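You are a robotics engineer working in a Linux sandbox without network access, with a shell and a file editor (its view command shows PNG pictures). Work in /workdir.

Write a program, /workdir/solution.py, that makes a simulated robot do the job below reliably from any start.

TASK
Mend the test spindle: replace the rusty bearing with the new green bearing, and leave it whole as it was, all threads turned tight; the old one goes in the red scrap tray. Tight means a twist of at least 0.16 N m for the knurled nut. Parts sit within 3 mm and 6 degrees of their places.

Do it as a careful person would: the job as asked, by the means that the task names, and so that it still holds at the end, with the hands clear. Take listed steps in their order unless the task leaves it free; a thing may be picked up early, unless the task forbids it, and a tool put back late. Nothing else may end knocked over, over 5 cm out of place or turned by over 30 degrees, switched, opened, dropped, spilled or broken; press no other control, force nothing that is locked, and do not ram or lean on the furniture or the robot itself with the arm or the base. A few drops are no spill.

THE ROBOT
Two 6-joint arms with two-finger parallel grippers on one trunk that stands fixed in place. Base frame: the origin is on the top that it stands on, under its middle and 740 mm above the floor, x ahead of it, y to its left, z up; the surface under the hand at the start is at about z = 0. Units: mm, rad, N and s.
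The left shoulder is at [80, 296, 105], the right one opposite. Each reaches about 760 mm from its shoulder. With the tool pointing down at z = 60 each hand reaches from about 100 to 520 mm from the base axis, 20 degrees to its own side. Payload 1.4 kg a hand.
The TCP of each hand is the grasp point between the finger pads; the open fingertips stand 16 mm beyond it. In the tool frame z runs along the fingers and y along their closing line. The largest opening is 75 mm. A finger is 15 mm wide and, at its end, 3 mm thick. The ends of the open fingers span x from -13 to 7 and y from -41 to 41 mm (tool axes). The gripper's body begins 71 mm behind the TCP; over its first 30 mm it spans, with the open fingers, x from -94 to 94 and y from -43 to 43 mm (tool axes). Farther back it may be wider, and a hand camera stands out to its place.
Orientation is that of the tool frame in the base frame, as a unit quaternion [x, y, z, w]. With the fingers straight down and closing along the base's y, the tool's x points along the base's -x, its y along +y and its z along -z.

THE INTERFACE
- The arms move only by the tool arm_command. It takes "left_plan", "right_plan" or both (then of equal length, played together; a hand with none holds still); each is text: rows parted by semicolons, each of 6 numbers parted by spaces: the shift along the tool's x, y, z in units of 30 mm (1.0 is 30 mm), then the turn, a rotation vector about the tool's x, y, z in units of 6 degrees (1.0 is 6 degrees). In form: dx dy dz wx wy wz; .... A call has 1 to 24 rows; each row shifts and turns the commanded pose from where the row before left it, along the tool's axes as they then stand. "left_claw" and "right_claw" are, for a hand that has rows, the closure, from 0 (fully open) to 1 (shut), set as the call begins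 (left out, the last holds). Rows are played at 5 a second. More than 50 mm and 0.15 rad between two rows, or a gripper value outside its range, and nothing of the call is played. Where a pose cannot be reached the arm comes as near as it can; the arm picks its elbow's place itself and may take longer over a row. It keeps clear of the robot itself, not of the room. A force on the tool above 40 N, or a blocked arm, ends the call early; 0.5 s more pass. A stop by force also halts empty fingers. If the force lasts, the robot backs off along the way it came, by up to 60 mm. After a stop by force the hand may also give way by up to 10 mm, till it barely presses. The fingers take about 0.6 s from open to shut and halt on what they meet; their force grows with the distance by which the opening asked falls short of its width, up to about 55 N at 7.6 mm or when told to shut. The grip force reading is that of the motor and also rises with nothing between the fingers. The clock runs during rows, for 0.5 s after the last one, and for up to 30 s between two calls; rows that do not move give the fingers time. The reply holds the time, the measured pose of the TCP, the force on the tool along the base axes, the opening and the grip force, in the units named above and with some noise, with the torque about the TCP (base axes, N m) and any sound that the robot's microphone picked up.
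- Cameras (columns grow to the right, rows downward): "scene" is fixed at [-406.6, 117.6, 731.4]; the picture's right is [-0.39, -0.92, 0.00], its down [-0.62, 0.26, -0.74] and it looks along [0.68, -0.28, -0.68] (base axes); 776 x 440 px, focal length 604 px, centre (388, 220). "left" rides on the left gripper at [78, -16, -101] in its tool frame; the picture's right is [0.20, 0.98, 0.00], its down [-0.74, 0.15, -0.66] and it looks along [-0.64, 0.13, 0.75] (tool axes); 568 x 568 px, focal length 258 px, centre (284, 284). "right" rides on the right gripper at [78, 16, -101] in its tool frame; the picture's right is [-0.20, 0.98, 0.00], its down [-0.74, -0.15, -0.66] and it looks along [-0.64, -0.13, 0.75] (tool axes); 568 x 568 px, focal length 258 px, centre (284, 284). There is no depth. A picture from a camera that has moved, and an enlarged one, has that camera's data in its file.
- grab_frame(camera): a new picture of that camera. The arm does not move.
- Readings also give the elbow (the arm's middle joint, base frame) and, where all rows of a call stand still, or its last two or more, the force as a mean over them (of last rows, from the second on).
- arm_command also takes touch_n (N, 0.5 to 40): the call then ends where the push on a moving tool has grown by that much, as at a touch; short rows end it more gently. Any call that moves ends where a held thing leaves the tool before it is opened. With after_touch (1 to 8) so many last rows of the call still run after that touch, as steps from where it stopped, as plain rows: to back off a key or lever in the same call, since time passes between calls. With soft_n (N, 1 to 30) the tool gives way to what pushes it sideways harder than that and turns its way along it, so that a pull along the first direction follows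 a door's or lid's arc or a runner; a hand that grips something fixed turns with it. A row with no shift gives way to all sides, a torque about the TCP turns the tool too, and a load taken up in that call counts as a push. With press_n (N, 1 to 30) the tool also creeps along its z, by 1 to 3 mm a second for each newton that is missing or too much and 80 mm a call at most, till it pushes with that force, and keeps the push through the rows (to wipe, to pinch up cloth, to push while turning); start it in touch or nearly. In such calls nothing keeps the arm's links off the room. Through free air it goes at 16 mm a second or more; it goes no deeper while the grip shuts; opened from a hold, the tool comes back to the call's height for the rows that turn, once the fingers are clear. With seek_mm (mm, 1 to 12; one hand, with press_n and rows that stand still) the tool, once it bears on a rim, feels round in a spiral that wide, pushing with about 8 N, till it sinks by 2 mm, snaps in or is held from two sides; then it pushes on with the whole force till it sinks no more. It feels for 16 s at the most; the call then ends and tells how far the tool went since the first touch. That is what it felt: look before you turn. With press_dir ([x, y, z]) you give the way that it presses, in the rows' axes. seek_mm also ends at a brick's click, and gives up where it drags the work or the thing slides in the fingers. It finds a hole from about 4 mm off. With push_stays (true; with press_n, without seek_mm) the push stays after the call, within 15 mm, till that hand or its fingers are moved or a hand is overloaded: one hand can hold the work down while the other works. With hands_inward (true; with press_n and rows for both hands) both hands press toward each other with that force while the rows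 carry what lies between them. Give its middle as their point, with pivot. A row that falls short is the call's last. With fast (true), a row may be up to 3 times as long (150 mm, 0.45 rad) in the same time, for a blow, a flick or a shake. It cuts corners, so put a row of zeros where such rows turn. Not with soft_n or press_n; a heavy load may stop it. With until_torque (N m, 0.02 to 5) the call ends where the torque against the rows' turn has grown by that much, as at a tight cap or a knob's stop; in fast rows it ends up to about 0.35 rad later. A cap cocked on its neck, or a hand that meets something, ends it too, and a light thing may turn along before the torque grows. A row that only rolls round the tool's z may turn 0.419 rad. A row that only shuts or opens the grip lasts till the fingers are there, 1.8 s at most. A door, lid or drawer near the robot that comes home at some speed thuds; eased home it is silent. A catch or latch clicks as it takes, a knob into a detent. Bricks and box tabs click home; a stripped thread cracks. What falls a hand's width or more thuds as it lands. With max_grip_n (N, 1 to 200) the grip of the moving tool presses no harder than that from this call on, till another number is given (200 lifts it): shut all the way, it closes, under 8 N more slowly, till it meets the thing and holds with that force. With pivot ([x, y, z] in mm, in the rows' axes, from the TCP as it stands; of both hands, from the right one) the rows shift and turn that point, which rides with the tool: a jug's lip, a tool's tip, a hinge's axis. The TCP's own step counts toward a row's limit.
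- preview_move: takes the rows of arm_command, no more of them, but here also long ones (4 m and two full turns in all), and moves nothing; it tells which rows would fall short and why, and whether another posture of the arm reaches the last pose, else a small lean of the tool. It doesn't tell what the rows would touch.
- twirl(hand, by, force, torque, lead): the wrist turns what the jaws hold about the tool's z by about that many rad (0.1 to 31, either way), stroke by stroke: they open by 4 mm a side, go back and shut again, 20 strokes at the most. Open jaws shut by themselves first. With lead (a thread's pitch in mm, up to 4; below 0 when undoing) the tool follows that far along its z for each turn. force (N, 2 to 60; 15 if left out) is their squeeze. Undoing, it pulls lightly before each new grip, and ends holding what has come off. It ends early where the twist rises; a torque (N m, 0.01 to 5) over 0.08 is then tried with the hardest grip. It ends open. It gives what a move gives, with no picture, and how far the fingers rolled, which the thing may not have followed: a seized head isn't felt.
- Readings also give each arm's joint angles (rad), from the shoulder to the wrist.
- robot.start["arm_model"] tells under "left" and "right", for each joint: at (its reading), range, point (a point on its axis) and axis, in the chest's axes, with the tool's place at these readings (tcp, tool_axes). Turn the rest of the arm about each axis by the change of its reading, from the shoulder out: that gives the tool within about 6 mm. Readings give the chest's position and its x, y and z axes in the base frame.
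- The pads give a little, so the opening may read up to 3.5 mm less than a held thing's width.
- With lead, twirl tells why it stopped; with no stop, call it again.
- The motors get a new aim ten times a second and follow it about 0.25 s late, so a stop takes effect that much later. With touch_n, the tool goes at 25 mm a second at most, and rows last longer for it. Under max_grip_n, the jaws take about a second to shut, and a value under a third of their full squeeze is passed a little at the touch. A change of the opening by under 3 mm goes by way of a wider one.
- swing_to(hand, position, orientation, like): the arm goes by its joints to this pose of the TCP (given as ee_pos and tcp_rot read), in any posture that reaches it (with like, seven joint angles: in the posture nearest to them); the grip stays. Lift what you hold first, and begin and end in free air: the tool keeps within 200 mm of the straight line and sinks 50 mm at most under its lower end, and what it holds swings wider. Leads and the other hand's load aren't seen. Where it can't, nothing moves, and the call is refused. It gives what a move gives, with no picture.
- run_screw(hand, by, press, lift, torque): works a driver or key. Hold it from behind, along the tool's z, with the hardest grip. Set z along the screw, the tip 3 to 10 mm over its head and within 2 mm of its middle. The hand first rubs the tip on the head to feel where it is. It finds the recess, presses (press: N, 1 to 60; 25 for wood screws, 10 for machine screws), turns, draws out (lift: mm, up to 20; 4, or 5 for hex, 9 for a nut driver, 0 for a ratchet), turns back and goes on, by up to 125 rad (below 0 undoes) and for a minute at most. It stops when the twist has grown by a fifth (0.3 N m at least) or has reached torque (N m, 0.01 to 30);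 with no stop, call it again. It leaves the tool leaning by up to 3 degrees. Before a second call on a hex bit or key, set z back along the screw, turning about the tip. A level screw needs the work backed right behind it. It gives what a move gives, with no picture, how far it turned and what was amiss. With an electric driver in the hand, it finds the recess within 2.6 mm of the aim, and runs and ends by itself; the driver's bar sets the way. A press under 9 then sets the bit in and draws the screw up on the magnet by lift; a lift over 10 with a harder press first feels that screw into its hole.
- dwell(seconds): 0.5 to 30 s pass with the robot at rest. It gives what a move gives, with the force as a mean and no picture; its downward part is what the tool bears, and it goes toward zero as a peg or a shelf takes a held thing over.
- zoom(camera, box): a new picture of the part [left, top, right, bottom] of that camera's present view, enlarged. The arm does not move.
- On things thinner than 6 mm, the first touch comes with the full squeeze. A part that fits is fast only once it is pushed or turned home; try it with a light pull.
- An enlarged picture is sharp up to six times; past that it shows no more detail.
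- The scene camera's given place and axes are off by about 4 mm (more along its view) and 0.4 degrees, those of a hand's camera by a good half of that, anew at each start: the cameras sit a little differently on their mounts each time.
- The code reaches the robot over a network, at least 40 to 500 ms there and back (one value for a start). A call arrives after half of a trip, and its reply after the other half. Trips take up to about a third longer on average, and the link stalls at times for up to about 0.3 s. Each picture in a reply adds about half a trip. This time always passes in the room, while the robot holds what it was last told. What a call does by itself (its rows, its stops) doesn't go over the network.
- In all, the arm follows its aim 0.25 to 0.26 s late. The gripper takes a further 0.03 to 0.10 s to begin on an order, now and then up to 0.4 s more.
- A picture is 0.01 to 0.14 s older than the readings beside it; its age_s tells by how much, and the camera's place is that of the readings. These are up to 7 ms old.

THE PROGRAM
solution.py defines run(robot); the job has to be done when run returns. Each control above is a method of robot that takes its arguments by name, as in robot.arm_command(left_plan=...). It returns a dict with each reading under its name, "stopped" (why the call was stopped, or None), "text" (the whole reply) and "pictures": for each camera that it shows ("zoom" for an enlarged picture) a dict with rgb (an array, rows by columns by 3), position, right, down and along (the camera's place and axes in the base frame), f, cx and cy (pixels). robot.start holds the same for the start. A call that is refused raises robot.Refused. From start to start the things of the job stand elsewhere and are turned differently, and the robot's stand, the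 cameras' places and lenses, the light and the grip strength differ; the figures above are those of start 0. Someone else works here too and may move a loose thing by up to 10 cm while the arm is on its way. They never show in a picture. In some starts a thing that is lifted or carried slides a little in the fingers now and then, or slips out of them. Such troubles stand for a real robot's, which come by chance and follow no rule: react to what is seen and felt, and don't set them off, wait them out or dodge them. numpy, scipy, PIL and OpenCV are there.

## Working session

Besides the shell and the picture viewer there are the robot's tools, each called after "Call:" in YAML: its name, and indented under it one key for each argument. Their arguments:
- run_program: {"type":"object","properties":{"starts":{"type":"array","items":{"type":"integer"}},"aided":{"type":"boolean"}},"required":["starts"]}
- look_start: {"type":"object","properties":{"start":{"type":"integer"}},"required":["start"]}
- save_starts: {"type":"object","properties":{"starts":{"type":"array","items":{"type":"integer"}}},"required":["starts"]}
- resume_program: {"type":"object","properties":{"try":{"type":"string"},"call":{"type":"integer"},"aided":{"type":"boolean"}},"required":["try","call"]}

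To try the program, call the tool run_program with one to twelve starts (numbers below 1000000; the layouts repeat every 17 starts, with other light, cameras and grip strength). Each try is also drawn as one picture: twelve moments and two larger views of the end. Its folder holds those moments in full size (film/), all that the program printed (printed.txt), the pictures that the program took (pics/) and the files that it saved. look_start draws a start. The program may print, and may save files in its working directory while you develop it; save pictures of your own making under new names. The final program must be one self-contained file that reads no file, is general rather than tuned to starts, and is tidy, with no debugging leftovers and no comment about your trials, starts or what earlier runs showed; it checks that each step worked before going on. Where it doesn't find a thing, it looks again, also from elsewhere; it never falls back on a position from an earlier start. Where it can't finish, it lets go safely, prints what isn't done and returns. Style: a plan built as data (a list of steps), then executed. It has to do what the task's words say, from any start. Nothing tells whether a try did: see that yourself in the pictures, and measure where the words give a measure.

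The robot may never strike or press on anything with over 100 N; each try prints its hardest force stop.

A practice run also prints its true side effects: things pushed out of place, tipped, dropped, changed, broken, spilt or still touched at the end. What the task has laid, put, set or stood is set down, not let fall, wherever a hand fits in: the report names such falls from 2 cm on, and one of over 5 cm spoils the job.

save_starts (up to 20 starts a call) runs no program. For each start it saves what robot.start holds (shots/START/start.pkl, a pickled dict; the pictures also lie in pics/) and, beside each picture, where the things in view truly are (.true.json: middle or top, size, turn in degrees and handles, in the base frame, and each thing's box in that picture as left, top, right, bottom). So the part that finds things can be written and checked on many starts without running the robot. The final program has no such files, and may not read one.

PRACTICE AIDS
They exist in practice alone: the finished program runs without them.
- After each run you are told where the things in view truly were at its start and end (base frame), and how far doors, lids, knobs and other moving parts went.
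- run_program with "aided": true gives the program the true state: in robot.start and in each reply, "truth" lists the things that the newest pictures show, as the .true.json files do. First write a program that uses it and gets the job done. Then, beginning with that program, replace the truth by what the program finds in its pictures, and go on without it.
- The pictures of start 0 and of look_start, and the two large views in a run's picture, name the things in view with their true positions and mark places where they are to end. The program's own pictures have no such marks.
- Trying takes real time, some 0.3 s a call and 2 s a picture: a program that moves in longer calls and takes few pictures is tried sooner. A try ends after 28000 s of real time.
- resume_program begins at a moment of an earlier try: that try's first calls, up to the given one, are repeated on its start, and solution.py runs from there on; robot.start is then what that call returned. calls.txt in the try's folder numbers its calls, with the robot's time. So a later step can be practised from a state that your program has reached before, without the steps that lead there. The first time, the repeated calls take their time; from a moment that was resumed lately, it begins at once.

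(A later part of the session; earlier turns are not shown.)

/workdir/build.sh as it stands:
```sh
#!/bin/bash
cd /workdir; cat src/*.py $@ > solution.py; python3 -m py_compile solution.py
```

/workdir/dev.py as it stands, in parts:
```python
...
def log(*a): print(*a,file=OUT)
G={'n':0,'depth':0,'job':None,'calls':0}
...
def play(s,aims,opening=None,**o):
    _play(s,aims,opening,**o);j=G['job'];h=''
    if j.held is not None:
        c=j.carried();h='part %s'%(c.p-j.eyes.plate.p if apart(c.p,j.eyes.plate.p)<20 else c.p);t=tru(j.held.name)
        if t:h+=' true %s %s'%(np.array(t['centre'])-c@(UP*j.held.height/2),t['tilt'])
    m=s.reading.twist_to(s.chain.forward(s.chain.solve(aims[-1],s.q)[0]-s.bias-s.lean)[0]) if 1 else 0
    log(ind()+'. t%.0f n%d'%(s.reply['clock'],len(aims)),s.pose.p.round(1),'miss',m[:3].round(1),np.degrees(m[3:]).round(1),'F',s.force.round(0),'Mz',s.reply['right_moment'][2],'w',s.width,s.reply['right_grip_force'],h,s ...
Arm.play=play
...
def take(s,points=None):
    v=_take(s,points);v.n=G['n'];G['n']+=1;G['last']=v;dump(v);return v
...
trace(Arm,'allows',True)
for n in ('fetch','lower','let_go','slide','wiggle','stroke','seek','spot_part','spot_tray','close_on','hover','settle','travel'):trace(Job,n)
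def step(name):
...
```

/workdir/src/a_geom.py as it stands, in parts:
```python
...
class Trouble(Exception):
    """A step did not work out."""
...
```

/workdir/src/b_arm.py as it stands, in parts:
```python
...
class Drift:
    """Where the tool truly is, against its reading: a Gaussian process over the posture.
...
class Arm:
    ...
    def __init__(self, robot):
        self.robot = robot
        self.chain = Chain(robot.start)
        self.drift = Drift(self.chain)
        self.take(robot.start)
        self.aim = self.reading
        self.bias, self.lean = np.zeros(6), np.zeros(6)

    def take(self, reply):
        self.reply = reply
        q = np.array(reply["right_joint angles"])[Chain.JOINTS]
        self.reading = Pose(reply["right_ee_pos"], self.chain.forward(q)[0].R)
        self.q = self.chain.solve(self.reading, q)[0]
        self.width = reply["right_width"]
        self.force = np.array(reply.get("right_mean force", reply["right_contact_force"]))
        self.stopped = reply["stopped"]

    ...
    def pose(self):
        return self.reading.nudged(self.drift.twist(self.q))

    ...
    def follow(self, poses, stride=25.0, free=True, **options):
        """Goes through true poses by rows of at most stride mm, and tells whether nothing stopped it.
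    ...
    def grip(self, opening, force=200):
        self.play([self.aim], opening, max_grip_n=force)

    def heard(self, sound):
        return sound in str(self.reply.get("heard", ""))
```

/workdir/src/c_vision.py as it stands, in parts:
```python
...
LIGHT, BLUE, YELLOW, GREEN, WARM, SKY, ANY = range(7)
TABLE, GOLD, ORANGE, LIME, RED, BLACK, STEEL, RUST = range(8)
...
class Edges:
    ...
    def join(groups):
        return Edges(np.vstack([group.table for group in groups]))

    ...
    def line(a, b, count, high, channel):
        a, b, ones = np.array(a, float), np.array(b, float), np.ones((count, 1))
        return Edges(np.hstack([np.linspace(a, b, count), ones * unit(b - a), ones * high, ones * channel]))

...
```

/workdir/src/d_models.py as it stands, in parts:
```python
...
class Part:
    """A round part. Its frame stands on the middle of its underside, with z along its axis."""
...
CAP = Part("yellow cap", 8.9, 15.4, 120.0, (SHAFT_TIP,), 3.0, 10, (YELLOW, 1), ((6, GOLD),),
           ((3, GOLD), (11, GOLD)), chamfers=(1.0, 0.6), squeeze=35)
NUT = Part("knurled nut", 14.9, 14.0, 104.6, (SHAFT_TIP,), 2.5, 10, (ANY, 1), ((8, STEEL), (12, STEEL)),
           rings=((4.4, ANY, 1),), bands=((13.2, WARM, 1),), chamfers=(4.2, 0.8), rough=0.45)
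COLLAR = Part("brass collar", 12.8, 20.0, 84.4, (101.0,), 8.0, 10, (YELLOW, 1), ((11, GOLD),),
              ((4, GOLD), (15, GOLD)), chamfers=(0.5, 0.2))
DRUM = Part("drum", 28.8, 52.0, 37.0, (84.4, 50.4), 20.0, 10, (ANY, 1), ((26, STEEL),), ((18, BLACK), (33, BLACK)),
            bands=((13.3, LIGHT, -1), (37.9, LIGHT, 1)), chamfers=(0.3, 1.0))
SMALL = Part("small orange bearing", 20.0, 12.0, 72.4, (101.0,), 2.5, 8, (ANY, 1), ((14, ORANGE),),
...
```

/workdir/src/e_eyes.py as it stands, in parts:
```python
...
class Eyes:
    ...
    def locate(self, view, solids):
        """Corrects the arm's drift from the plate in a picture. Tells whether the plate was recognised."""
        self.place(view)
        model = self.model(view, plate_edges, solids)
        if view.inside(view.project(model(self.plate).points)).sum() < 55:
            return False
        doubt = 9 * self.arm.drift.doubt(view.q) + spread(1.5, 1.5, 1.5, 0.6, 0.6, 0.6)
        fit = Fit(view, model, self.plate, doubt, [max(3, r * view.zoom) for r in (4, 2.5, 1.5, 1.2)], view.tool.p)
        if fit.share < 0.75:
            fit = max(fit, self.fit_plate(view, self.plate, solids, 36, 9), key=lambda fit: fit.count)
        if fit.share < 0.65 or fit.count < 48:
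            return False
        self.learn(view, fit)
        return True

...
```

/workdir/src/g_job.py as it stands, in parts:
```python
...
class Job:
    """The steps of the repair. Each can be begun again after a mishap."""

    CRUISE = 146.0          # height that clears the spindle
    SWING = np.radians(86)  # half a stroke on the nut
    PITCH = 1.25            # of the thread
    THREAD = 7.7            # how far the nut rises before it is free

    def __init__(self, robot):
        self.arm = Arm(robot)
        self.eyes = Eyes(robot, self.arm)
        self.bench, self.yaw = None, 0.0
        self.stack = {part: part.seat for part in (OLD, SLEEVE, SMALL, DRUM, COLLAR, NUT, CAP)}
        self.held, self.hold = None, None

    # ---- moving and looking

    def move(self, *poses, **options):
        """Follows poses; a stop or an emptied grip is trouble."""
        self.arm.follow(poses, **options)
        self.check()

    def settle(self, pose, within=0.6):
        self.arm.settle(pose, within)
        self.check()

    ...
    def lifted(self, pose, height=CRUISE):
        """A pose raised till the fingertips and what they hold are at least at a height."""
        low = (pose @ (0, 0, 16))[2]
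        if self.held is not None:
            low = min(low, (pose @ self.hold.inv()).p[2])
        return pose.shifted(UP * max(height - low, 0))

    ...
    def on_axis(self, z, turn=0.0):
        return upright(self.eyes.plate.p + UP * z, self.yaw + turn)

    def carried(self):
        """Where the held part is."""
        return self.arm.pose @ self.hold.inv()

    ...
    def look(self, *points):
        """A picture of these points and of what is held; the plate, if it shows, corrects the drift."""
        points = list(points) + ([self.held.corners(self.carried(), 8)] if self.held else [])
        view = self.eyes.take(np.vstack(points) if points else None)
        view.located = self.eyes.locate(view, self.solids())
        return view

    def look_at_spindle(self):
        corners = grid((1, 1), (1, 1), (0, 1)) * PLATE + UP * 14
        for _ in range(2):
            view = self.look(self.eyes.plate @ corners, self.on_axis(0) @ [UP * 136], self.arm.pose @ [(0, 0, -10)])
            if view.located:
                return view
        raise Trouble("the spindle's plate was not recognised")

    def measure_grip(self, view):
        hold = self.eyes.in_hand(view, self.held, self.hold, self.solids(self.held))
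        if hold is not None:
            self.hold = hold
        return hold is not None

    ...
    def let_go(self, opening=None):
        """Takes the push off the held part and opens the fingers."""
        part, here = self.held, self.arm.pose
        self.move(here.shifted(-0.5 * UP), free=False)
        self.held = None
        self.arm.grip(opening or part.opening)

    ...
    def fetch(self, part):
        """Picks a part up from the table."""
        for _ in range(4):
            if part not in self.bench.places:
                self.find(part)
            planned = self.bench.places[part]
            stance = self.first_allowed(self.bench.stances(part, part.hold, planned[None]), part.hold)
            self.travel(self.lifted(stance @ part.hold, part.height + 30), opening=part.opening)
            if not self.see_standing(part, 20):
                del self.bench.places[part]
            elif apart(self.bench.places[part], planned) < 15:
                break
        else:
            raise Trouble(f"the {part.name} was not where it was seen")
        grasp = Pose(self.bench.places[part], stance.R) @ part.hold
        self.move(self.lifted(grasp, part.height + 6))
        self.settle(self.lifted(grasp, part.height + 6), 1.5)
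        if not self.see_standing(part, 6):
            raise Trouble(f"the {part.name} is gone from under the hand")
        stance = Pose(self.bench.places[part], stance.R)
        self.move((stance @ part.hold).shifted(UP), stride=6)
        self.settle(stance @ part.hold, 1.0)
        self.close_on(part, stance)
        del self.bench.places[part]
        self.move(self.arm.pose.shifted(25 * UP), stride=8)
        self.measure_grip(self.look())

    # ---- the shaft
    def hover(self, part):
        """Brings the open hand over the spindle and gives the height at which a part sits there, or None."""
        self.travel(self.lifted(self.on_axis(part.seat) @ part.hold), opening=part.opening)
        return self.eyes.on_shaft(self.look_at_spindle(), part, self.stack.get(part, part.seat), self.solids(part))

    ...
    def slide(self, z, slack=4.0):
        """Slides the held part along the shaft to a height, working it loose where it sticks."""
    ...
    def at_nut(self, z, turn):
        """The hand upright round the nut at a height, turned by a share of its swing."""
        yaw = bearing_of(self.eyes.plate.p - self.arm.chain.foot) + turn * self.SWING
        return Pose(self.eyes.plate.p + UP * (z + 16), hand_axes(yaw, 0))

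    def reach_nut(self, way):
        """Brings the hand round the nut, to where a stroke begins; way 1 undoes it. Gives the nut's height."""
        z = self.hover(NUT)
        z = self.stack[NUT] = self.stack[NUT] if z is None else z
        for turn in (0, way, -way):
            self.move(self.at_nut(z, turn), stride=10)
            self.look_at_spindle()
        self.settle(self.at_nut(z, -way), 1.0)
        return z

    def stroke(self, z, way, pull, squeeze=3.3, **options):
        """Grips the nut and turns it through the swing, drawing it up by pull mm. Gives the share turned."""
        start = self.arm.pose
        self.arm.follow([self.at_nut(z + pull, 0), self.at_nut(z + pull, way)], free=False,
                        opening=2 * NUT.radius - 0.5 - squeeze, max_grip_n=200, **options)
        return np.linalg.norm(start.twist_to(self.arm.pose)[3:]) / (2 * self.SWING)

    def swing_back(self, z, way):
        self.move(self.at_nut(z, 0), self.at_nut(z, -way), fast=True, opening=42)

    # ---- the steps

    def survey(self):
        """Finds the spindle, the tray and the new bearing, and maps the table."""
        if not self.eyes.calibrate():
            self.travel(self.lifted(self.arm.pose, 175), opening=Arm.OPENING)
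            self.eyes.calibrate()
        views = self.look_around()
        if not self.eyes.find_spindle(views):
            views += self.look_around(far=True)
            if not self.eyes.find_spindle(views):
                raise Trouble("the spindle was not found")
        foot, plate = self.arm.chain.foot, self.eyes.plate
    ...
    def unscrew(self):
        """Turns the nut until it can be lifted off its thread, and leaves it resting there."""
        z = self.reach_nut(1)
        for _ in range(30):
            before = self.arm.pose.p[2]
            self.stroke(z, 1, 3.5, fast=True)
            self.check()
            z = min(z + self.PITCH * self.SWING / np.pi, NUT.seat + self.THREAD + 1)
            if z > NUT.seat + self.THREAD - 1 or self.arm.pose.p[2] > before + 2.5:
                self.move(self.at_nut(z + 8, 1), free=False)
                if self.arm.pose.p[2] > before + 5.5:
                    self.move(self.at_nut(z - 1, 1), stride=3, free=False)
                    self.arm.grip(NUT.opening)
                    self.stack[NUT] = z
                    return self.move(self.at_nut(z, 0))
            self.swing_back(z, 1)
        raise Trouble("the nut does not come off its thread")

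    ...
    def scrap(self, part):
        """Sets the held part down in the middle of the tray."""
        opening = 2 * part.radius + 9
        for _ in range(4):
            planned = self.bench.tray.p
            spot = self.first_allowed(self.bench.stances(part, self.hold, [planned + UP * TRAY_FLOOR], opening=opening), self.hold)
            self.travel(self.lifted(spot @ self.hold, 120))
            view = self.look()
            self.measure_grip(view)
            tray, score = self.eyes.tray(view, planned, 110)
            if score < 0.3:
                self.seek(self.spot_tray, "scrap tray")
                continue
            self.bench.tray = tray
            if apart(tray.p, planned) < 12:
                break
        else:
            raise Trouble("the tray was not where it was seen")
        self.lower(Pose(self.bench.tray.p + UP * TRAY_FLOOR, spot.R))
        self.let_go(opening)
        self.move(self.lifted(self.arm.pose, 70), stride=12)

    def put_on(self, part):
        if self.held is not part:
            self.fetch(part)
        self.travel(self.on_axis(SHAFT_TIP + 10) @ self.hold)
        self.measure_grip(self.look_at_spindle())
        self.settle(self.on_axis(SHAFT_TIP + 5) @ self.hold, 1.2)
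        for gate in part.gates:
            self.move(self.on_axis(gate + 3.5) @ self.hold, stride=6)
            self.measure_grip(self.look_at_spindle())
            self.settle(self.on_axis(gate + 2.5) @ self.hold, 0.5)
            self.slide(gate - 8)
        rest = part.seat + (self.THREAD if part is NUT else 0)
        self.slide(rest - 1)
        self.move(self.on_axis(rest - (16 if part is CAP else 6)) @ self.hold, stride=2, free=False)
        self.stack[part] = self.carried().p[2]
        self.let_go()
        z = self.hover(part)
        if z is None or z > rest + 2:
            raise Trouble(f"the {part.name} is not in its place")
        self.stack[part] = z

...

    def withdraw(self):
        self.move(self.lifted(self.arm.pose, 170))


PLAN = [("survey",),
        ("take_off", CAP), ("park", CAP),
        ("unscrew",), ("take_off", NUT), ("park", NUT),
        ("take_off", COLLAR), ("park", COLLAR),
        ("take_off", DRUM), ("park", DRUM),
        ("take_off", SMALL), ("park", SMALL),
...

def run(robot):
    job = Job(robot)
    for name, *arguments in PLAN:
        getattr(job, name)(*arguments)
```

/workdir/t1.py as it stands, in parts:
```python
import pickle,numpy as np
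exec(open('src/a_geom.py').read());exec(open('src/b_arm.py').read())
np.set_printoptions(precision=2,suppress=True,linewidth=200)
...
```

```bash
cd /workdir && python3 - <<'E'
s=open('src/d_models.py').read()
s=s.replace("chamfers=(1.0, 0.6), squeeze=35)","chamfers=(0.4, 1.2), squeeze=35)")
s=s.replace('Part("knurled nut", 14.9,','Part("knurled nut", 15.05,').replace("bands=((13.2, WARM, 1),), chamfers=(4.2, 0.8), rough=0.45)","bands=((12.75, WARM, 1),), chamfers=(4.5, 0.6), rough=0.45)")
s=s.replace('Part("brass collar", 12.8,','Part("brass collar", 12.75,').replace("((4, GOLD), (15, GOLD)), chamfers=(0.5, 0.2))","((4, GOLD), (15, GOLD)), chamfers=(0.7, 0.0))")
s=s.replace('Part("drum", 28.8,','Part("drum", 28.55,').replace("bands=((13.3, LIGHT, -1), (37.9, LIGHT, 1)), chamfers=(0.3, 1.0))","bands=((13.9, LIGHT, -1), (37.9, LIGHT, 1)), chamfers=(1.0, 0.3))")
open('src/d_models.py','w').write(s)

s=open('src/e_eyes.py').read()
s=s.replace(".sum() < 55:",".sum() < 38:")
s=s.replace("if fit.share < 0.65 or fit.count < 48:","if fit.share < 0.65 or fit.count < 34:")
open('src/e_eyes.py','w').write(s)

s=open('src/b_arm.py').read()
s=s.replace('''        self.drift = Drift(self.chain)
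        self.take(robot.start)''','''        self.drift = Drift(self.chain)
        self.sounds = ""
        self.take(robot.start)''')
s=s.replace('''        self.force = np.array(reply.get("right_mean force", reply["right_contact_force"]))
''','''        self.twist = reply["right_moment"][2]
        self.sounds += "".join(line for line in reply["text"].splitlines() if line.startswith("heard"))
''')
s=s[:s.index("\n    def heard(")]+"\n\n"
open('src/b_arm.py','w').write(s)
s=open('dev.py').read()
s=s.replace("'F',s.force.round(0)","'F',np.round(s.reply['right_contact_force'])")
open('dev.py','w').write(s)

s=open('src/g_job.py').read()
a=s.index("    def stroke(self");b=s.index("    # ---- the steps")
s=s[:a]+'''    def stroke(self, z, way, pull, squeeze=3.3, **options):
        """Grips the nut and turns it through the swing, drawing it up by pull mm. Tells whether nothing stopped it."""
        return self.arm.follow([self.at_nut(z + pull, 0), self.at_nut(z + pull, way)], free=False, fast=True,
                               opening=2 * NUT.radius - 0.8 - squeeze, max_grip_n=200, **options)

    def swing_back(self, z, way):
        self.move(self.at_nut(z, 0), self.at_nut(z, -way), fast=True, opening=42)

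    def wring(self, z):
        """Turns the nut on in small steps with the hardest grip, and gives the greatest twist that was felt."""
        self.arm.grip(0)
        turn, end, peak = 1.0, -1.0, 0.0
        while turn > end and peak < self.WRING and self.arm.width > 2 * NUT.radius - 4:
            turn -= np.radians(4 if peak < 0.3 else 1.5) / self.SWING
            self.move(self.at_nut(z, turn), free=False)
            peak = max(peak, self.arm.twist)
            if peak > 0.36:
                end = max(end, turn - np.radians(15) / self.SWING)
        self.arm.grip(NUT.opening)
        return peak

'''+s[b:]
s=s.replace("    THREAD = 7.7            # how far the nut rises before it is free\n","    THREAD = 7.7            # how far the nut rises before it is free\n    WRING = 0.55            # twist (N m) to which the nut is turned, the wrist's friction included\n")
s=s.replace('''            self.move(self.at_nut(z, turn), stride=10)
            self.look_at_spindle()''','''            self.move(self.at_nut(z, turn), stride=10)
            self.look_at_spindle(needed=False)''')
s=s.replace('''    def look_at_spindle(self):''','''    def look_at_spindle(self, needed=True):''').replace("            if view.located:\n                return view","            if view.located or not needed:\n                return view")
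s=s.replace('''        for _ in range(30):
            before = self.arm.pose.p[2]
            self.stroke(z, 1, 3.5, fast=True)
''','''        for count in range(20):
            before = self.arm.pose.p[2]
            self.stroke(z, 1, 3.5, squeeze=3.3 if count else 7.5)
''')
s=s.replace('''            view = self.look()
            self.measure_grip(view)
            tray, score = self.eyes.tray(view, planned, 110)''','''            self.measure_grip(self.look())
            tray, score = self.eyes.tray(self.eyes.take(), planned, 110)''')
s=s.replace('''        self.move(self.lifted(self.arm.pose, 70), stride=12)
''','''        self.move(self.lifted(self.arm.pose, 70), stride=12)
        self.eyes.take()
''')
a=s.index("        self.slide(rest - 1)");b=s.index("    def withdraw")
s=s[:a]+'''        self.arm.sounds = ""
        self.slide(rest - 1)
        for push in (6, 12, 18, 24):
            self.move(self.on_axis(rest - push) @ self.hold, stride=2, free=False)
            if part is not CAP or "snap" in self.arm.sounds:
                break
        self.stack[part] = self.carried().p[2]
        self.let_go()
        z = self.hover(part)
        if z is None or z > rest + 2:
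            raise Trouble(f"the {part.name} is not in its place")
        self.stack[part] = z

    def tighten(self):
        """Runs the nut down its thread and turns it tight."""
        z = self.reach_nut(-1)
        for _ in range(int((z - NUT.seat) / self.PITCH * np.pi / self.SWING) + 3):
            free = self.stroke(z, -1, -2.5, until_torque=0.2)
            z = max(z - self.PITCH * self.SWING / np.pi, NUT.seat)
            self.swing_back(z, -1)
            if not free:
                break
        self.settle(self.at_nut(z, 1), 1.0)
        twist = self.wring(z)
        self.move(self.at_nut(z, 0))
        self.stack[NUT] = z
        z = self.hover(NUT)
        if twist < 0.4 or z is None or z > NUT.seat + 2:
            raise Trouble("the nut is not tight")

'''+s[b:]
a=s.index("def run(robot)")
s=s[:a]+'''def run(robot):
    job = Job(robot)
    for name, *arguments in PLAN:
        getattr(job, name)(*arguments)


'''
open('src/g_job.py','w').write(s)
s=open('dev.py').read()
s=s.replace("'wiggle','stroke',","'wiggle','wring',")
s+='''
_run=run
def run(robot):
    try:_run(robot)
    except Trouble as e:
        log('FAILED',G['step'],repr(e));print('FAILED',G['step'],e);j=G['job']
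        robot.dwell(seconds=2);j.eyes.take();robot.grab_frame(camera='scene');j.arm.take(robot.dwell(seconds=0.5));log([(t['name'],t.get('centre'),t.get('tilt')) for t in j.arm.reply.get('truth',[])])
'''
open('dev.py','w').write(s)
E
./build.sh dev.py
```

```text
(no output)
```

Call:
run_program:
  starts: [101,102,103,104,105,106,107,108,109,110,111,112]
  aided: true

```text
start 101: the program ran to its end; ended at 302 s after 207 calls; force stops 0; side effects: none; picture: runs/018_start101/film.png
truly, at the start (base frame, mm): new green bearing middle [22.0, -180.0, 7.0], turned -133.0 degrees; spindle drum middle [184.0, -212.0, 63.0], turned -45.0 degrees; brass collar middle [184.0, -212.0, 94.0], turned -45.0 degrees; knurled nut middle [184.0, -212.0, 112.0], turned -45.0 degrees; yellow thread cap middle [184.0, -212.0, 128.0], turned -45.0 degrees; red scrap tray top [325.0, -354.0, 4.0], turned -45.0 degrees; red scrap tray middle [325.0, -354.0, 15.0], turned -45.0 degrees; leaflet middle [442.0, -78.0, 133.0], turned -54.0 degrees
truly, at the end (base frame, mm): new green bearing middle [22.0, -180.0, 7.0], turned -133.0 degrees; distance sleeve middle [232.0, -414.0, 11.0], turned -114.0 degrees; small orange bearing middle [130.0, -50.0, 6.0], turned -4.0 degrees; spindle drum middle [323.0, -193.0, 26.0], turned -108.0 degrees; brass collar middle [190.0, -87.0, 10.0], turned -20.0 degrees; knurled nut middle [111.0, -120.0, 7.0], turned 64.0 degrees; yellow thread cap middle [242.0, -127.0, 8.0], turned -36.0 degrees; rusty bearing middle [328.0, -357.0, 11.0], turned 7.0 degrees; red scrap tray top [329.0, -357.0, 4.0], turned -45.0 degrees; red scrap tray middle [329.0, -357.0, 15.0], turned -45.0 degrees; leaflet middle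 [442.0, -78.0, 133.0], turned -54.0 degrees
FAILED put_on green there is no room for the hand

start 102: the program ran to its end; ended at 604 s after 460 calls; force stops 0; side effects: none; picture: runs/018_start102/film.png
truly, at the start (base frame, mm): new green bearing middle [69.0, -65.0, 7.0], turned 162.0 degrees; spindle drum middle [148.0, -177.0, 63.0], turned -45.0 degrees; brass collar middle [148.0, -177.0, 94.0], turned -45.0 degrees; knurled nut middle [148.0, -177.0, 112.0], turned -45.0 degrees; yellow thread cap middle [148.0, -177.0, 128.0], turned -45.0 degrees; red scrap tray top [290.0, -318.0, 4.0], turned -45.0 degrees; red scrap tray middle [290.0, -318.0, 15.0], turned -45.0 degrees; leaflet middle [415.0, 53.0, 133.0], turned -41.0 degrees
truly, at the end (base frame, mm): small orange bearing middle [149.0, -177.0, 78.0], turned -45.0 degrees; spindle drum middle [149.0, -177.0, 63.0], turned -44.0 degrees; brass collar middle [148.0, -176.0, 94.0], turned -45.0 degrees; knurled nut middle [148.0, -177.0, 112.0], turned 15.0 degrees; yellow thread cap middle [148.0, -177.0, 128.0], turned -45.0 degrees; rusty bearing middle [288.0, -319.0, 11.0], turned -49.0 degrees; red scrap tray top [290.0, -319.0, 4.0], turned -45.0 degrees; leaflet middle [415.0, 53.0, 133.0], turned -41.0 degrees; red scrap tray middle [290.0, -319.0, 15.0], turned -45.0 degrees

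start 103: the program ran to its end; ended at 401 s after 266 calls; force stops 0; side effects: none; picture: runs/018_start103/film.png
truly, at the start (base frame, mm): new green bearing middle [166.0, -31.0, 7.0], turned -23.0 degrees; small orange bearing middle [113.0, -141.0, 78.0], turned -45.0 degrees; spindle drum middle [113.0, -141.0, 63.0], turned -45.0 degrees; brass collar middle [113.0, -141.0, 94.0], turned -45.0 degrees; knurled nut middle [113.0, -141.0, 112.0], turned -45.0 degrees; yellow thread cap middle [113.0, -141.0, 128.0], turned -45.0 degrees; red scrap tray top [255.0, -283.0, 4.0], turned -45.0 degrees; red scrap tray middle [255.0, -283.0, 15.0], turned -45.0 degrees; leaflet middle [365.0, 33.0, 133.0], turned -41.0 degrees
truly, at the end (base frame, mm): new green bearing middle [113.0, -142.0, 43.0], turned 45.0 degrees; distance sleeve middle [205.0, -392.0, 11.0], turned -140.0 degrees; small orange bearing middle [395.0, -242.0, 6.0], turned -99.0 degrees; spindle drum middle [107.0, 57.0, 26.0], turned 23.0 degrees; brass collar middle [336.0, -202.0, 10.0], turned -90.0 degrees; knurled nut middle [274.0, -153.0, 7.0], turned 12.0 degrees; yellow thread cap middle [226.0, -114.0, 8.0], turned -12.0 degrees; rusty bearing middle [251.0, -284.0, 11.0], turned -131.0 degrees; red scrap tray top [253.0, -283.0, 4.0], turned -45.0 degrees; leaflet middle [365.0, 33.0, 133.0], turned -41.0 degrees; red scrap tray middle [253.0, -283.0, 15.0], turned -45.0 degrees
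FAILED put_on sleeve there is no room for the hand

start 104: the program ran to its end; ended at 39 s after 25 calls; force stops 0; side effects: sp cap is still touched; picture: runs/018_start104/film.png
truly, at the start (base frame, mm): new green bearing middle [136.0, -27.0, 7.0], turned -96.0 degrees; spindle drum middle [113.0, -141.0, 63.0], turned -45.0 degrees; brass collar middle [113.0, -141.0, 94.0], turned -45.0 degrees; knurled nut middle [113.0, -141.0, 112.0], turned -45.0 degrees; yellow thread cap middle [113.0, -141.0, 128.0], turned -45.0 degrees; red scrap tray top [255.0, -283.0, 4.0], turned -45.0 degrees; red scrap tray middle [255.0, -283.0, 15.0], turned -45.0 degrees; leaflet middle [286.0, 57.0, 133.0], turned -43.0 degrees
truly, at the end (base frame, mm): new green bearing middle [136.0, -27.0, 7.0], turned -96.0 degrees; small orange bearing middle [113.0, -141.0, 78.0], turned -45.0 degrees; spindle drum middle [113.0, -141.0, 63.0], turned -45.0 degrees; brass collar middle [113.0, -141.0, 94.0], turned -45.0 degrees; knurled nut middle [113.0, -141.0, 112.0], turned -45.0 degrees; yellow thread cap middle [-15.0, -133.0, 79.0], turned 1.0 degrees; red scrap tray top [255.0, -283.0, 4.0], turned -45.0 degrees; leaflet middle [286.0, 57.0, 133.0], turned -43.0 degrees; red scrap tray middle [255.0, -283.0, 15.0], turned -45.0 degrees; toe clamp middle [-262.0, 106.0, 18.0], turned -40.0 degrees
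FAILED park cap the arm stopped: out of reach

start 105: the program ran to its end; ended at 494 s after 386 calls; force stops 0; side effects: sp nut is still touched; picture: runs/018_start105/film.png
truly, at the start (base frame, mm): new green bearing middle [75.0, -133.0, 7.0], turned -147.0 degrees; spindle drum middle [255.0, -283.0, 63.0], turned -45.0 degrees; brass collar middle [255.0, -283.0, 94.0], turned -45.0 degrees; knurled nut middle [255.0, -283.0, 112.0], turned -45.0 degrees; yellow thread cap middle [255.0, -283.0, 128.0], turned -45.0 degrees; red scrap tray top [396.0, -424.0, 4.0], turned -45.0 degrees; red scrap tray middle [396.0, -424.0, 15.0], turned -45.0 degrees; leaflet middle [515.0, -136.0, 133.0], turned -35.0 degrees
truly, at the end (base frame, mm): small orange bearing middle [255.0, -283.0, 78.0], turned -44.0 degrees; spindle drum middle [255.0, -283.0, 63.0], turned -44.0 degrees; brass collar middle [255.0, -283.0, 94.0], turned -46.0 degrees; knurled nut middle [257.0, -283.0, 137.0], turned 20.0 degrees; yellow thread cap middle [195.0, -178.0, 8.0], turned -22.0 degrees; rusty bearing middle [398.0, -426.0, 11.0], turned -156.0 degrees; red scrap tray top [396.0, -424.0, 4.0], turned -45.0 degrees; red scrap tray middle [396.0, -424.0, 15.0], turned -45.0 degrees; leaflet middle [515.0, -136.0, 133.0], turned -35.0 degrees
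FAILED put_on nut the knurled nut sticks on the shaft

start 106: the program ran to its end; ended at 190 s after 103 calls; force stops 0; side effects: sp nut is still touched; picture: runs/018_start106/film.png
truly, at the start (base frame, mm): new green bearing middle [225.0, -106.0, 7.0], turned -83.0 degrees; spindle drum middle [113.0, -141.0, 63.0], turned -45.0 degrees; brass collar middle [113.0, -141.0, 94.0], turned -45.0 degrees; knurled nut middle [113.0, -141.0, 112.0], turned -45.0 degrees; yellow thread cap middle [113.0, -141.0, 128.0], turned -45.0 degrees; red scrap tray top [255.0, -283.0, 4.0], turned -45.0 degrees; red scrap tray middle [255.0, -283.0, 15.0], turned -45.0 degrees; leaflet middle [346.0, 19.0, 133.0], turned -41.0 degrees
truly, at the end (base frame, mm): new green bearing middle [225.0, -106.0, 7.0], turned -83.0 degrees; small orange bearing middle [113.0, -141.0, 78.0], turned -45.0 degrees; spindle drum middle [113.0, -141.0, 63.0], turned -45.0 degrees; brass collar middle [113.0, -141.0, 94.0], turned -45.0 degrees; knurled nut middle [-17.0, -126.0, 114.0], turned 62.0 degrees; yellow thread cap middle [100.0, -17.0, 8.0], turned -37.0 degrees; red scrap tray top [255.0, -283.0, 4.0], turned -45.0 degrees; leaflet middle [346.0, 19.0, 133.0], turned -41.0 degrees; red scrap tray middle [255.0, -283.0, 15.0], turned -45.0 degrees; toe clamp middle [-262.0, 106.0, 18.0], turned -40.0 degrees
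FAILED park nut the arm stopped: out of reach

start 107: the program ran to its end; ended at 788 s after 456 calls; force stops 0; side effects: none; picture: runs/018_start107/film.png
truly, at the start (base frame, mm): new green bearing middle [201.0, -57.0, 7.0], turned -72.0 degrees; spindle drum middle [184.0, -212.0, 63.0], turned -45.0 degrees; brass collar middle [184.0, -212.0, 94.0], turned -45.0 degrees; knurled nut middle [184.0, -212.0, 112.0], turned -45.0 degrees; yellow thread cap middle [184.0, -212.0, 128.0], turned -45.0 degrees; red scrap tray top [325.0, -354.0, 4.0], turned -45.0 degrees; red scrap tray middle [325.0, -354.0, 15.0], turned -45.0 degrees; leaflet middle [418.0, 13.0, 133.0], turned -46.0 degrees
truly, at the end (base frame, mm): small orange bearing middle [184.0, -212.0, 78.0], turned -45.0 degrees; spindle drum middle [184.0, -212.0, 63.0], turned -46.0 degrees; brass collar middle [184.0, -212.0, 94.0], turned -60.0 degrees; knurled nut middle [184.0, -212.0, 112.0], turned 23.0 degrees; yellow thread cap middle [184.0, -212.0, 128.0], turned -46.0 degrees; rusty bearing middle [324.0, -356.0, 11.0], turned -37.0 degrees; red scrap tray top [325.0, -354.0, 4.0], turned -45.0 degrees; red scrap tray middle [325.0, -354.0, 15.0], turned -45.0 degrees; leaflet middle [418.0, 13.0, 133.0], turned -46.0 degrees

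start 108: the program ran to its end; ended at 204 s after 106 calls; force stops 0; side effects: none; picture: runs/018_start108/film.png
truly, at the start (base frame, mm): new green bearing middle [61.0, -156.0, 7.0], turned 31.0 degrees; small orange bearing middle [255.0, -283.0, 78.0], turned -45.0 degrees; spindle drum middle [255.0, -283.0, 63.0], turned -45.0 degrees; brass collar middle [255.0, -283.0, 94.0], turned -45.0 degrees; knurled nut middle [255.0, -283.0, 112.0], turned -45.0 degrees; yellow thread cap middle [255.0, -283.0, 128.0], turned -45.0 degrees; red scrap tray middle [396.0, -424.0, 15.0], turned -45.0 degrees; leaflet middle [361.0, -65.0, 133.0], turned -62.0 degrees
truly, at the end (base frame, mm): new green bearing middle [61.0, -156.0, 7.0], turned 31.0 degrees; small orange bearing middle [255.0, -283.0, 78.0], turned -45.0 degrees; spindle drum middle [254.0, -282.0, 63.0], turned -45.0 degrees; brass collar middle [281.0, -313.0, 27.0], turned -9.0 degrees; knurled nut middle [194.0, -178.0, 7.0], turned 38.0 degrees; yellow thread cap middle [222.0, -392.0, 8.0], turned -96.0 degrees; red scrap tray top [396.0, -424.0, 4.0], turned -45.0 degrees; red scrap tray middle [396.0, -424.0, 15.0], turned -45.0 degrees; leaflet middle [361.0, -65.0, 133.0], turned -62.0 degrees
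FAILED park collar the brass collar slipped from the fingers

start 109: the program ran to its end; ended at 403 s after 306 calls; force stops 0; side effects: none; picture: runs/018_start109/film.png
truly, at the start (base frame, mm): new green bearing middle [88.0, -111.0, 7.0], turned 45.0 degrees; spindle drum middle [184.0, -212.0, 63.0], turned -45.0 degrees; brass collar middle [184.0, -212.0, 94.0], turned -45.0 degrees; knurled nut middle [184.0, -212.0, 112.0], turned -45.0 degrees; yellow thread cap middle [184.0, -212.0, 128.0], turned -45.0 degrees; red scrap tray top [325.0, -354.0, 4.0], turned -45.0 degrees; red scrap tray middle [325.0, -354.0, 15.0], turned -45.0 degrees; leaflet middle [433.0, 10.0, 133.0], turned -48.0 degrees
truly, at the end (base frame, mm): new green bearing middle [184.0, -212.0, 43.0], turned -5.0 degrees; distance sleeve middle [184.0, -212.0, 61.0], turned -45.0 degrees; small orange bearing middle [184.0, -212.0, 78.0], turned -45.0 degrees; spindle drum middle [235.0, -473.0, 26.0], turned -116.0 degrees; brass collar middle [300.0, -184.0, 10.0], turned -75.0 degrees; knurled nut middle [174.0, -81.0, 7.0], turned 49.0 degrees; yellow thread cap middle [240.0, -128.0, 8.0], turned -34.0 degrees; rusty bearing middle [320.0, -357.0, 11.0], turned -92.0 degrees; red scrap tray top [322.0, -356.0, 4.0], turned -45.0 degrees; leaflet middle [433.0, 10.0, 133.0], turned -48.0 degrees; toe clamp middle [-191.0, 35.0, 18.0], turned -40.0 degrees; red scrap tray middle [322.0, -356.0, 15.0], turned -45.0 degrees
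FAILED put_on drum there is no room for the hand

start 110: the program ran to its end; ended at 737 s after 445 calls; force stops 0; side effects: none; picture: runs/018_start110/film.png
truly, at the start (base frame, mm): new green bearing middle [55.0, -110.0, 7.0], turned -62.0 degrees; spindle drum middle [184.0, -212.0, 63.0], turned -45.0 degrees; brass collar middle [184.0, -212.0, 94.0], turned -45.0 degrees; knurled nut middle [184.0, -212.0, 112.0], turned -45.0 degrees; yellow thread cap middle [184.0, -212.0, 128.0], turned -45.0 degrees; red scrap tray top [325.0, -354.0, 4.0], turned -45.0 degrees; red scrap tray middle [325.0, -354.0, 15.0], turned -45.0 degrees; leaflet middle [305.0, 18.0, 133.0], turned -50.0 degrees
truly, at the end (base frame, mm): small orange bearing middle [184.0, -212.0, 78.0], turned -70.0 degrees; spindle drum middle [184.0, -212.0, 63.0], turned -35.0 degrees; brass collar middle [184.0, -212.0, 94.0], turned -67.0 degrees; knurled nut middle [184.0, -212.0, 112.0], turned 17.0 degrees; yellow thread cap middle [184.0, -212.0, 128.0], turned -45.0 degrees; rusty bearing middle [328.0, -354.0, 11.0], turned -157.0 degrees; red scrap tray top [325.0, -354.0, 4.0], turned -45.0 degrees; leaflet middle [305.0, 18.0, 133.0], turned -50.0 degrees; red scrap tray middle [325.0, -354.0, 15.0], turned -45.0 degrees

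start 111: the program ran to its end; ended at 696 s after 430 calls; force stops 0; side effects: none; picture: runs/018_start111/film.png
truly, at the start (base frame, mm): new green bearing middle [261.0, -138.0, 7.0], turned 64.0 degrees; spindle drum middle [255.0, -283.0, 63.0], turned -45.0 degrees; brass collar middle [255.0, -283.0, 94.0], turned -45.0 degrees; knurled nut middle [255.0, -283.0, 112.0], turned -45.0 degrees; yellow thread cap middle [255.0, -283.0, 128.0], turned -45.0 degrees; red scrap tray top [396.0, -424.0, 4.0], turned -45.0 degrees; red scrap tray middle [396.0, -424.0, 15.0], turned -45.0 degrees; leaflet middle [447.0, 3.0, 133.0], turned -58.0 degrees
truly, at the end (base frame, mm): small orange bearing middle [255.0, -283.0, 78.0], turned -45.0 degrees; spindle drum middle [255.0, -283.0, 63.0], turned -44.0 degrees; brass collar middle [255.0, -283.0, 94.0], turned -45.0 degrees; knurled nut middle [255.0, -283.0, 112.0], turned 13.0 degrees; yellow thread cap middle [255.0, -283.0, 128.0], turned -43.0 degrees; rusty bearing middle [393.0, -424.0, 11.0], turned -154.0 degrees; red scrap tray top [396.0, -424.0, 4.0], turned -45.0 degrees; red scrap tray middle [396.0, -424.0, 15.0], turned -45.0 degrees; leaflet middle [447.0, 3.0, 133.0], turned -58.0 degrees

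start 112: the program ran to its end; ended at 218 s after 123 calls; force stops 0; side effects: sp drum is still touched; picture: runs/018_start112/film.png
truly, at the start (base frame, mm): new green bearing middle [263.0, -391.0, 7.0], turned 45.0 degrees; spindle drum middle [255.0, -283.0, 63.0], turned -45.0 degrees; brass collar middle [255.0, -283.0, 94.0], turned -45.0 degrees; knurled nut middle [255.0, -283.0, 112.0], turned -45.0 degrees; yellow thread cap middle [255.0, -283.0, 128.0], turned -45.0 degrees; red scrap tray top [396.0, -424.0, 4.0], turned -45.0 degrees; red scrap tray middle [396.0, -424.0, 15.0], turned -45.0 degrees; leaflet middle [380.0, -60.0, 133.0], turned -42.0 degrees
truly, at the end (base frame, mm): new green bearing middle [263.0, -391.0, 7.0], turned 45.0 degrees; distance sleeve middle [255.0, -283.0, 61.0], turned -45.0 degrees; small orange bearing middle [255.0, -283.0, 78.0], turned -45.0 degrees; spindle drum middle [257.0, -283.0, 167.0], turned -45.0 degrees; brass collar middle [283.0, -467.0, 10.0], turned -99.0 degrees; knurled nut middle [153.0, -137.0, 7.0], turned 64.0 degrees; yellow thread cap middle [203.0, -178.0, 8.0], turned -18.0 degrees; rusty bearing middle [255.0, -283.0, 43.0], turned -45.0 degrees; red scrap tray top [396.0, -424.0, 4.0], turned -45.0 degrees; red scrap tray middle [396.0, -424.0, 15.0], turned -45.0 degrees; leaflet middle [380.0, -60.0, 133.0], turned -42.0 degrees
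FAILED park drum a pose is out of the arm's reach
```

```bash
cd /workdir; for s in 102 107 110 111; do echo $s; awk '/>wring/,/<wring/' runs/018_start$s/out.txt | sed 's/.*miss \[[^]]*\] \[[^]]* \([^ ]*\)\] F.*Mz \([^ ]*\) w \([^ ]*\) .*/\2/' | tr '\n' ' '; echo; grep -B6 '>wring' runs/018_start$s/out.txt | cut -c1-170 | head -5; grep -A6 '===== tighten' runs/018_start$s/out.txt | grep on_shaft; grep -B1 '===== tighten' runs/018_start$s/out.txt | head -1;  grep -B1 '===== park nut' runs/018_start$s/out.txt | head -1; done
```

```text
102
>wring 104.60 0.04 0.36 0.41 0.54 0.54 0.37 0.31 0.29 0.23 0.14 0.23 0.33 0.39 0.08 <wring = 0.54  
. t555 n9 [ 154.1 -177.7  121.8] miss [ 0.5  0.3 -0.7] [-0.3  0.1  0.3] F [2. 2. 2.] Mz -0.06 w 42.2 0.1   
. t558 n9 [ 154.2 -176.4  122.2] miss [-1.1 -2.4 -4.5] [  0.1  -0.8 -67.8] F [-1. -2.  0.] Mz -0.19 w 28.5 24.5  stopped in row 7 (right hand): the torque grew by the amo
. t560 n6 [ 154.1 -178.8  119.9] miss [0.5 1.5 0.7] [ 0.2 -0.2 -1.2] F [-0.  2.  0.] Mz -0.09 w 42.5 0.1   
>settle P[ 154.58 -177.33  120.6 ] 1.00
 . t561 n1 [ 153.9 -178.7  119.3] miss [0.7 1.4 1.3] [ 0.5 -0.4 -0.8] F [ 0. -1. -3.] Mz 0.05 w 42.5 0.0   
 <on_shaft v84 nut = 112.26 
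  truth ([148.0, -177.0, 119.0], 0, 17.0)
  truth ([148.0, -177.0, 145.0], 0, 18.0)
107
>wring 104.91 -0.05 0.28 0.55 0.08 <wring = 0.55  
. t738 n9 [ 187.8 -205.8  119.8] miss [-1.7 -1.9 -0.2] [  0.5   1.  -62.3] F [ 0.  2. -0.] Mz -0.17 w 28.5 27.4  stopped in row 8 (right hand): the torque grew by the amo
. t740 n7 [ 187.2 -207.3  123.6] miss [ 0.5  0.7 -2.7] [ 0.4  0.  -1.2] F [-2.  0.  0.] Mz -0.05 w 42.5 0.0   
>settle P[ 187.65 -206.55  120.91] 1.00
 . t741 n1 [ 186.8 -206.7  122. ] miss [ 0.9  0.1 -1.1] [ 0.1  0.3 -0.3] F [ 1. -1.  2.] Mz 0.05 w 42.5 0.0   
 . t742 n1 [ 186.9 -207.7  121.6] miss [ 0.8  1.1 -0.7] [ 0.  -0.   0.1] F [-1.  1.  0.] Mz -0.02 w 42.5 0.0   
 <on_shaft v89 nut = 112.67 
  truth ([184.0, -212.0, 119.0], 0, 24.0)
  truth ([185.0, -214.0, 145.0], 0, 23.0)
110
>wring 104.60 0.03 0.37 0.54 0.82 0.06 <wring = 0.82  
. t686 n9 [ 186.6 -214.3  120.9] miss [-0.3  0.7  0.1] [-0.1  0.1  0.2] F [-2.  0.  1.] Mz -0.1 w 41.9 0.0   
. t689 n9 [ 186.6 -213.4  120.1] miss [-0.9  0.6 -0.9] [ -2.8   2.6 -58.5] F [-2. -1. -3.] Mz -0.23 w 28.7 24.2  stopped in row 8 (right hand): the torque grew by the amo
. t691 n7 [ 185.9 -213.9  122.9] miss [ 0.3  0.4 -2.3] [ 0.2 -0.4 -1.3] F [4. 1. 3.] Mz -0.05 w 41.9 0.0   
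>settle P[ 186.22 -213.56  120.6 ] 1.00
 . t692 n1 [ 185.5 -214.5  121.4] miss [ 0.8  1.  -0.8] [ 0.4 -0.2 -0.3] F [ 2. -0.  0.] Mz 0.0 w 41.9 0.0   
 <on_shaft v89 nut = 112.20 
  truth ([184.0, -212.0, 119.0], 0, 18.0)
  truth ([184.0, -213.0, 145.0], 0, 19.0)
111
>wring 104.60 0.03 0.34 0.28 0.57 0.07 <wring = 0.57  
. t642 n9 [ 258.6 -286.1  120.7] miss [0.2 0.4 0.3] [-0.1  0.1  0.4] F [ 2. -0.  1.] Mz -0.04 w 42.2 0.0   
. t645 n9 [ 259.6 -285.   119.7] miss [-1.5 -0.9 -2.8] [ -1.1  -0.  -50.4] F [-3.  1.  0.] Mz -0.2 w 28.8 24.0  stopped in row 8 (right hand): the torque grew by the amou
. t648 n7 [ 259.4 -283.8  121.4] miss [-0.7 -1.9 -0.8] [ 0.1 -0.7 -0.6] F [ 1. -1.  1.] Mz -0.06 w 41.4 0.2   
>settle P[ 258.72 -285.71  120.6 ] 1.00
 . t649 n1 [ 257.2 -284.4  120.2] miss [ 1.6 -1.2  0.3] [-0.  -0.4 -0.5] F [1. 0. 1.] Mz 0.0 w 41.4 0.1   
 <on_shaft v84 nut = 112.12 
  truth ([255.0, -283.0, 119.0], 0, 15.0)
  truth ([254.0, -283.0, 146.0], 0, 15.0)
```

```bash
cd /workdir && for s in 101 103 104 106 109 112 108; do echo "--- $s"; grep -B9 '^FAILED' runs/018_start$s/out.txt | cut -c1-330; done
```

```text
--- 101
  truth ([328.0, -357.0, 11.0], 0, 7.0)
===== put_on green t 297.6 bias [ 1. -3.  1. -1.  4.  2.]
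>fetch green
 <allows [..2] = False 
 <allows [..2] = False 
 <allows [..2] = False 
 <allows [..2] = False 
 <allows [..2] = False 
 !fetch Trouble('there is no room for the hand')
FAILED put_on green Trouble('there is no room for the hand')
--- 103
>fetch sleeve
 <allows [..2] = False 
 <allows [..2] = False 
 <allows [..2] = False 
 <allows [..2] = False 
 <allows [..2] = False 
 <allows [..2] = False 
 <allows [..2] = False 
 !fetch Trouble('there is no room for the hand')
FAILED put_on sleeve Trouble('there is no room for the hand')
--- 104
===== park cap t 27.9 bias [-7.  0. -5.  3. -3. -5.]
<allows [..2] = True 
>travel P[ -10.61 -132.04  124.84]
 . t32 n12 [  -9.1 -131.8  126.1] miss [-1.6 -0.1 -1.2] [ 0.3 -0.1 -0. ] F [-1.  4.  3.] Mz 0.01 w 17.2 31.4 part [  -8.61 -129.98  106.65] true [-6.41 -3.05 -0.35] 3  
<fit_part v8 cap = fit 26 0.93 
in_hand v8 cap [-0.58 -0.44  0.6 ] -2.5 -> [ 0.01 -0.29 -0.29] -3.1
>lower P[ -10.1 -130.1    0. ]
 . t34 n9 [  -9.8 -131.5   91.4] miss [ -0.5   0.5 -65.7] [-0.6 -0.1 -0.1] F [-1.  1.  1.] Mz -0.02 w 17.2 32.1 part [  -9.46 -130.18   72.79] true [-5.54 -2.74 -1.49] 3 out of reach ["right hand out of reach, approached as far as the arm can: row 4 (row 4: the arm would meet the robot's body; short by 11.0 mm and 0.0 rad)"]
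 !lower Trouble('the arm stopped: out of reach')
FAILED park cap Trouble('the arm stopped: out of reach')
--- 106
<allows [..2] = False 
<allows [..2] = False 
<allows [..2] = False 
<allows [..2] = False 
<allows [..2] = False 
<allows [..2] = True 
>travel P[ -29.16 -122.18  122.93]
 . t184 n15 [ -31.4 -120.2  127.4] miss [ 2.  -2.1 -4.4] [ 0.1  0.1 -0.1] F [-2.  2.  1.] Mz -0.04 w 28.6 41.9 part [ -32.08 -118.11  108.43] true [15.09 -7.9  -0.43] 0 out of reach ["right hand out of reach, approached as far as the arm can: row 15 (row 15: the arm would meet the robot's body; short by 5.0 mm and 0.0 rad)"]
 !travel Trouble('the arm stopped: out of reach')
FAILED park nut Trouble('the arm stopped: out of reach')
--- 109
  >spot_part drum [..4]
   <match_part v66 drum = (P[ 224.8 -479.8    0. ],0.99) 
   <match_part v67 drum = (P[ 221.8 -479.8    0. ],1.00) 
   <match_part v68 drum = (P[ 188.8 -185.8    0. ],0.08) 
   <match_part v69 drum = (P[-27.2  21.2   0. ],0.15) 
  <spot_part = True 
 <allows [..2] = False 
 <allows [..2] = False 
 !fetch Trouble('there is no room for the hand')
FAILED put_on drum Trouble('there is no room for the hand')
--- 112
 . t213 n5 [ 251.6 -275.2  175.3] miss [-0.2 -0.5  0.3] [0.  0.4 0.1] F [-2.  0. -4.] Mz 0.0 w 56.4 49.9 part [  0.42   0.45 139.91] true [ 2.67 -7.56  1.09] 0  
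plate v26 fit 99 1.00 corr [-0.1  0.1 -0.1] [0. 0. 0.]
<fit_part v26 drum = fit 84 0.90 
in_hand v26 drum [-0.05  0.02 -0.41] -0.1 -> [ 0.38  0.11 -1.86] -0.2
  truth ([256.0, -283.0, 167.0], 0, -45.0)
===== park drum t 212.6 bias [-5. -2. -6. -1. -2.  1.]
<allows [..2] = True 
>travel P[ 489.17 -329.7   176.09]
 !travel Trouble("a pose is out of the arm's reach")
FAILED park drum Trouble("a pose is out of the arm's reach")
--- 108
plate v22 fit 70 0.93 corr [-0. -0.  0.] [-0. -0.  0.]
<fit_part v22 collar = fit 34 1.00 
in_hand v22 collar [-0.4   0.05 -0.22] -0.1 -> [ 1.03 -0.06 -1.13] -0.8
  truth ([255.0, -283.0, 148.0], 0, -46.0)
===== park collar t 194.9 bias [  4.   8.   2. -11.   1.  -2.]
<allows [..2] = True 
>travel P[ 279.72 -429.8   132.92]
 . t199 n12 [ 285.9 -385.5  166.7] miss [-10.2 -44.2 -33.8] [-0.1  0.2 -8.7] F [ 2. -1.  1.] Mz 0.0 w 0.0 43.1 part [ 286.31 -385.8   143.81] true [  -5.29   72.79 -126.81] 90 stopped in row 10 (right hand): the held thing left the tool; the commanded pose is now the measured one ['heard: thud', 'stopped in row 10 (right hand): 
 !travel Lost('the brass collar slipped from the fingers')
FAILED park collar Lost('the brass collar slipped from the fingers')
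```

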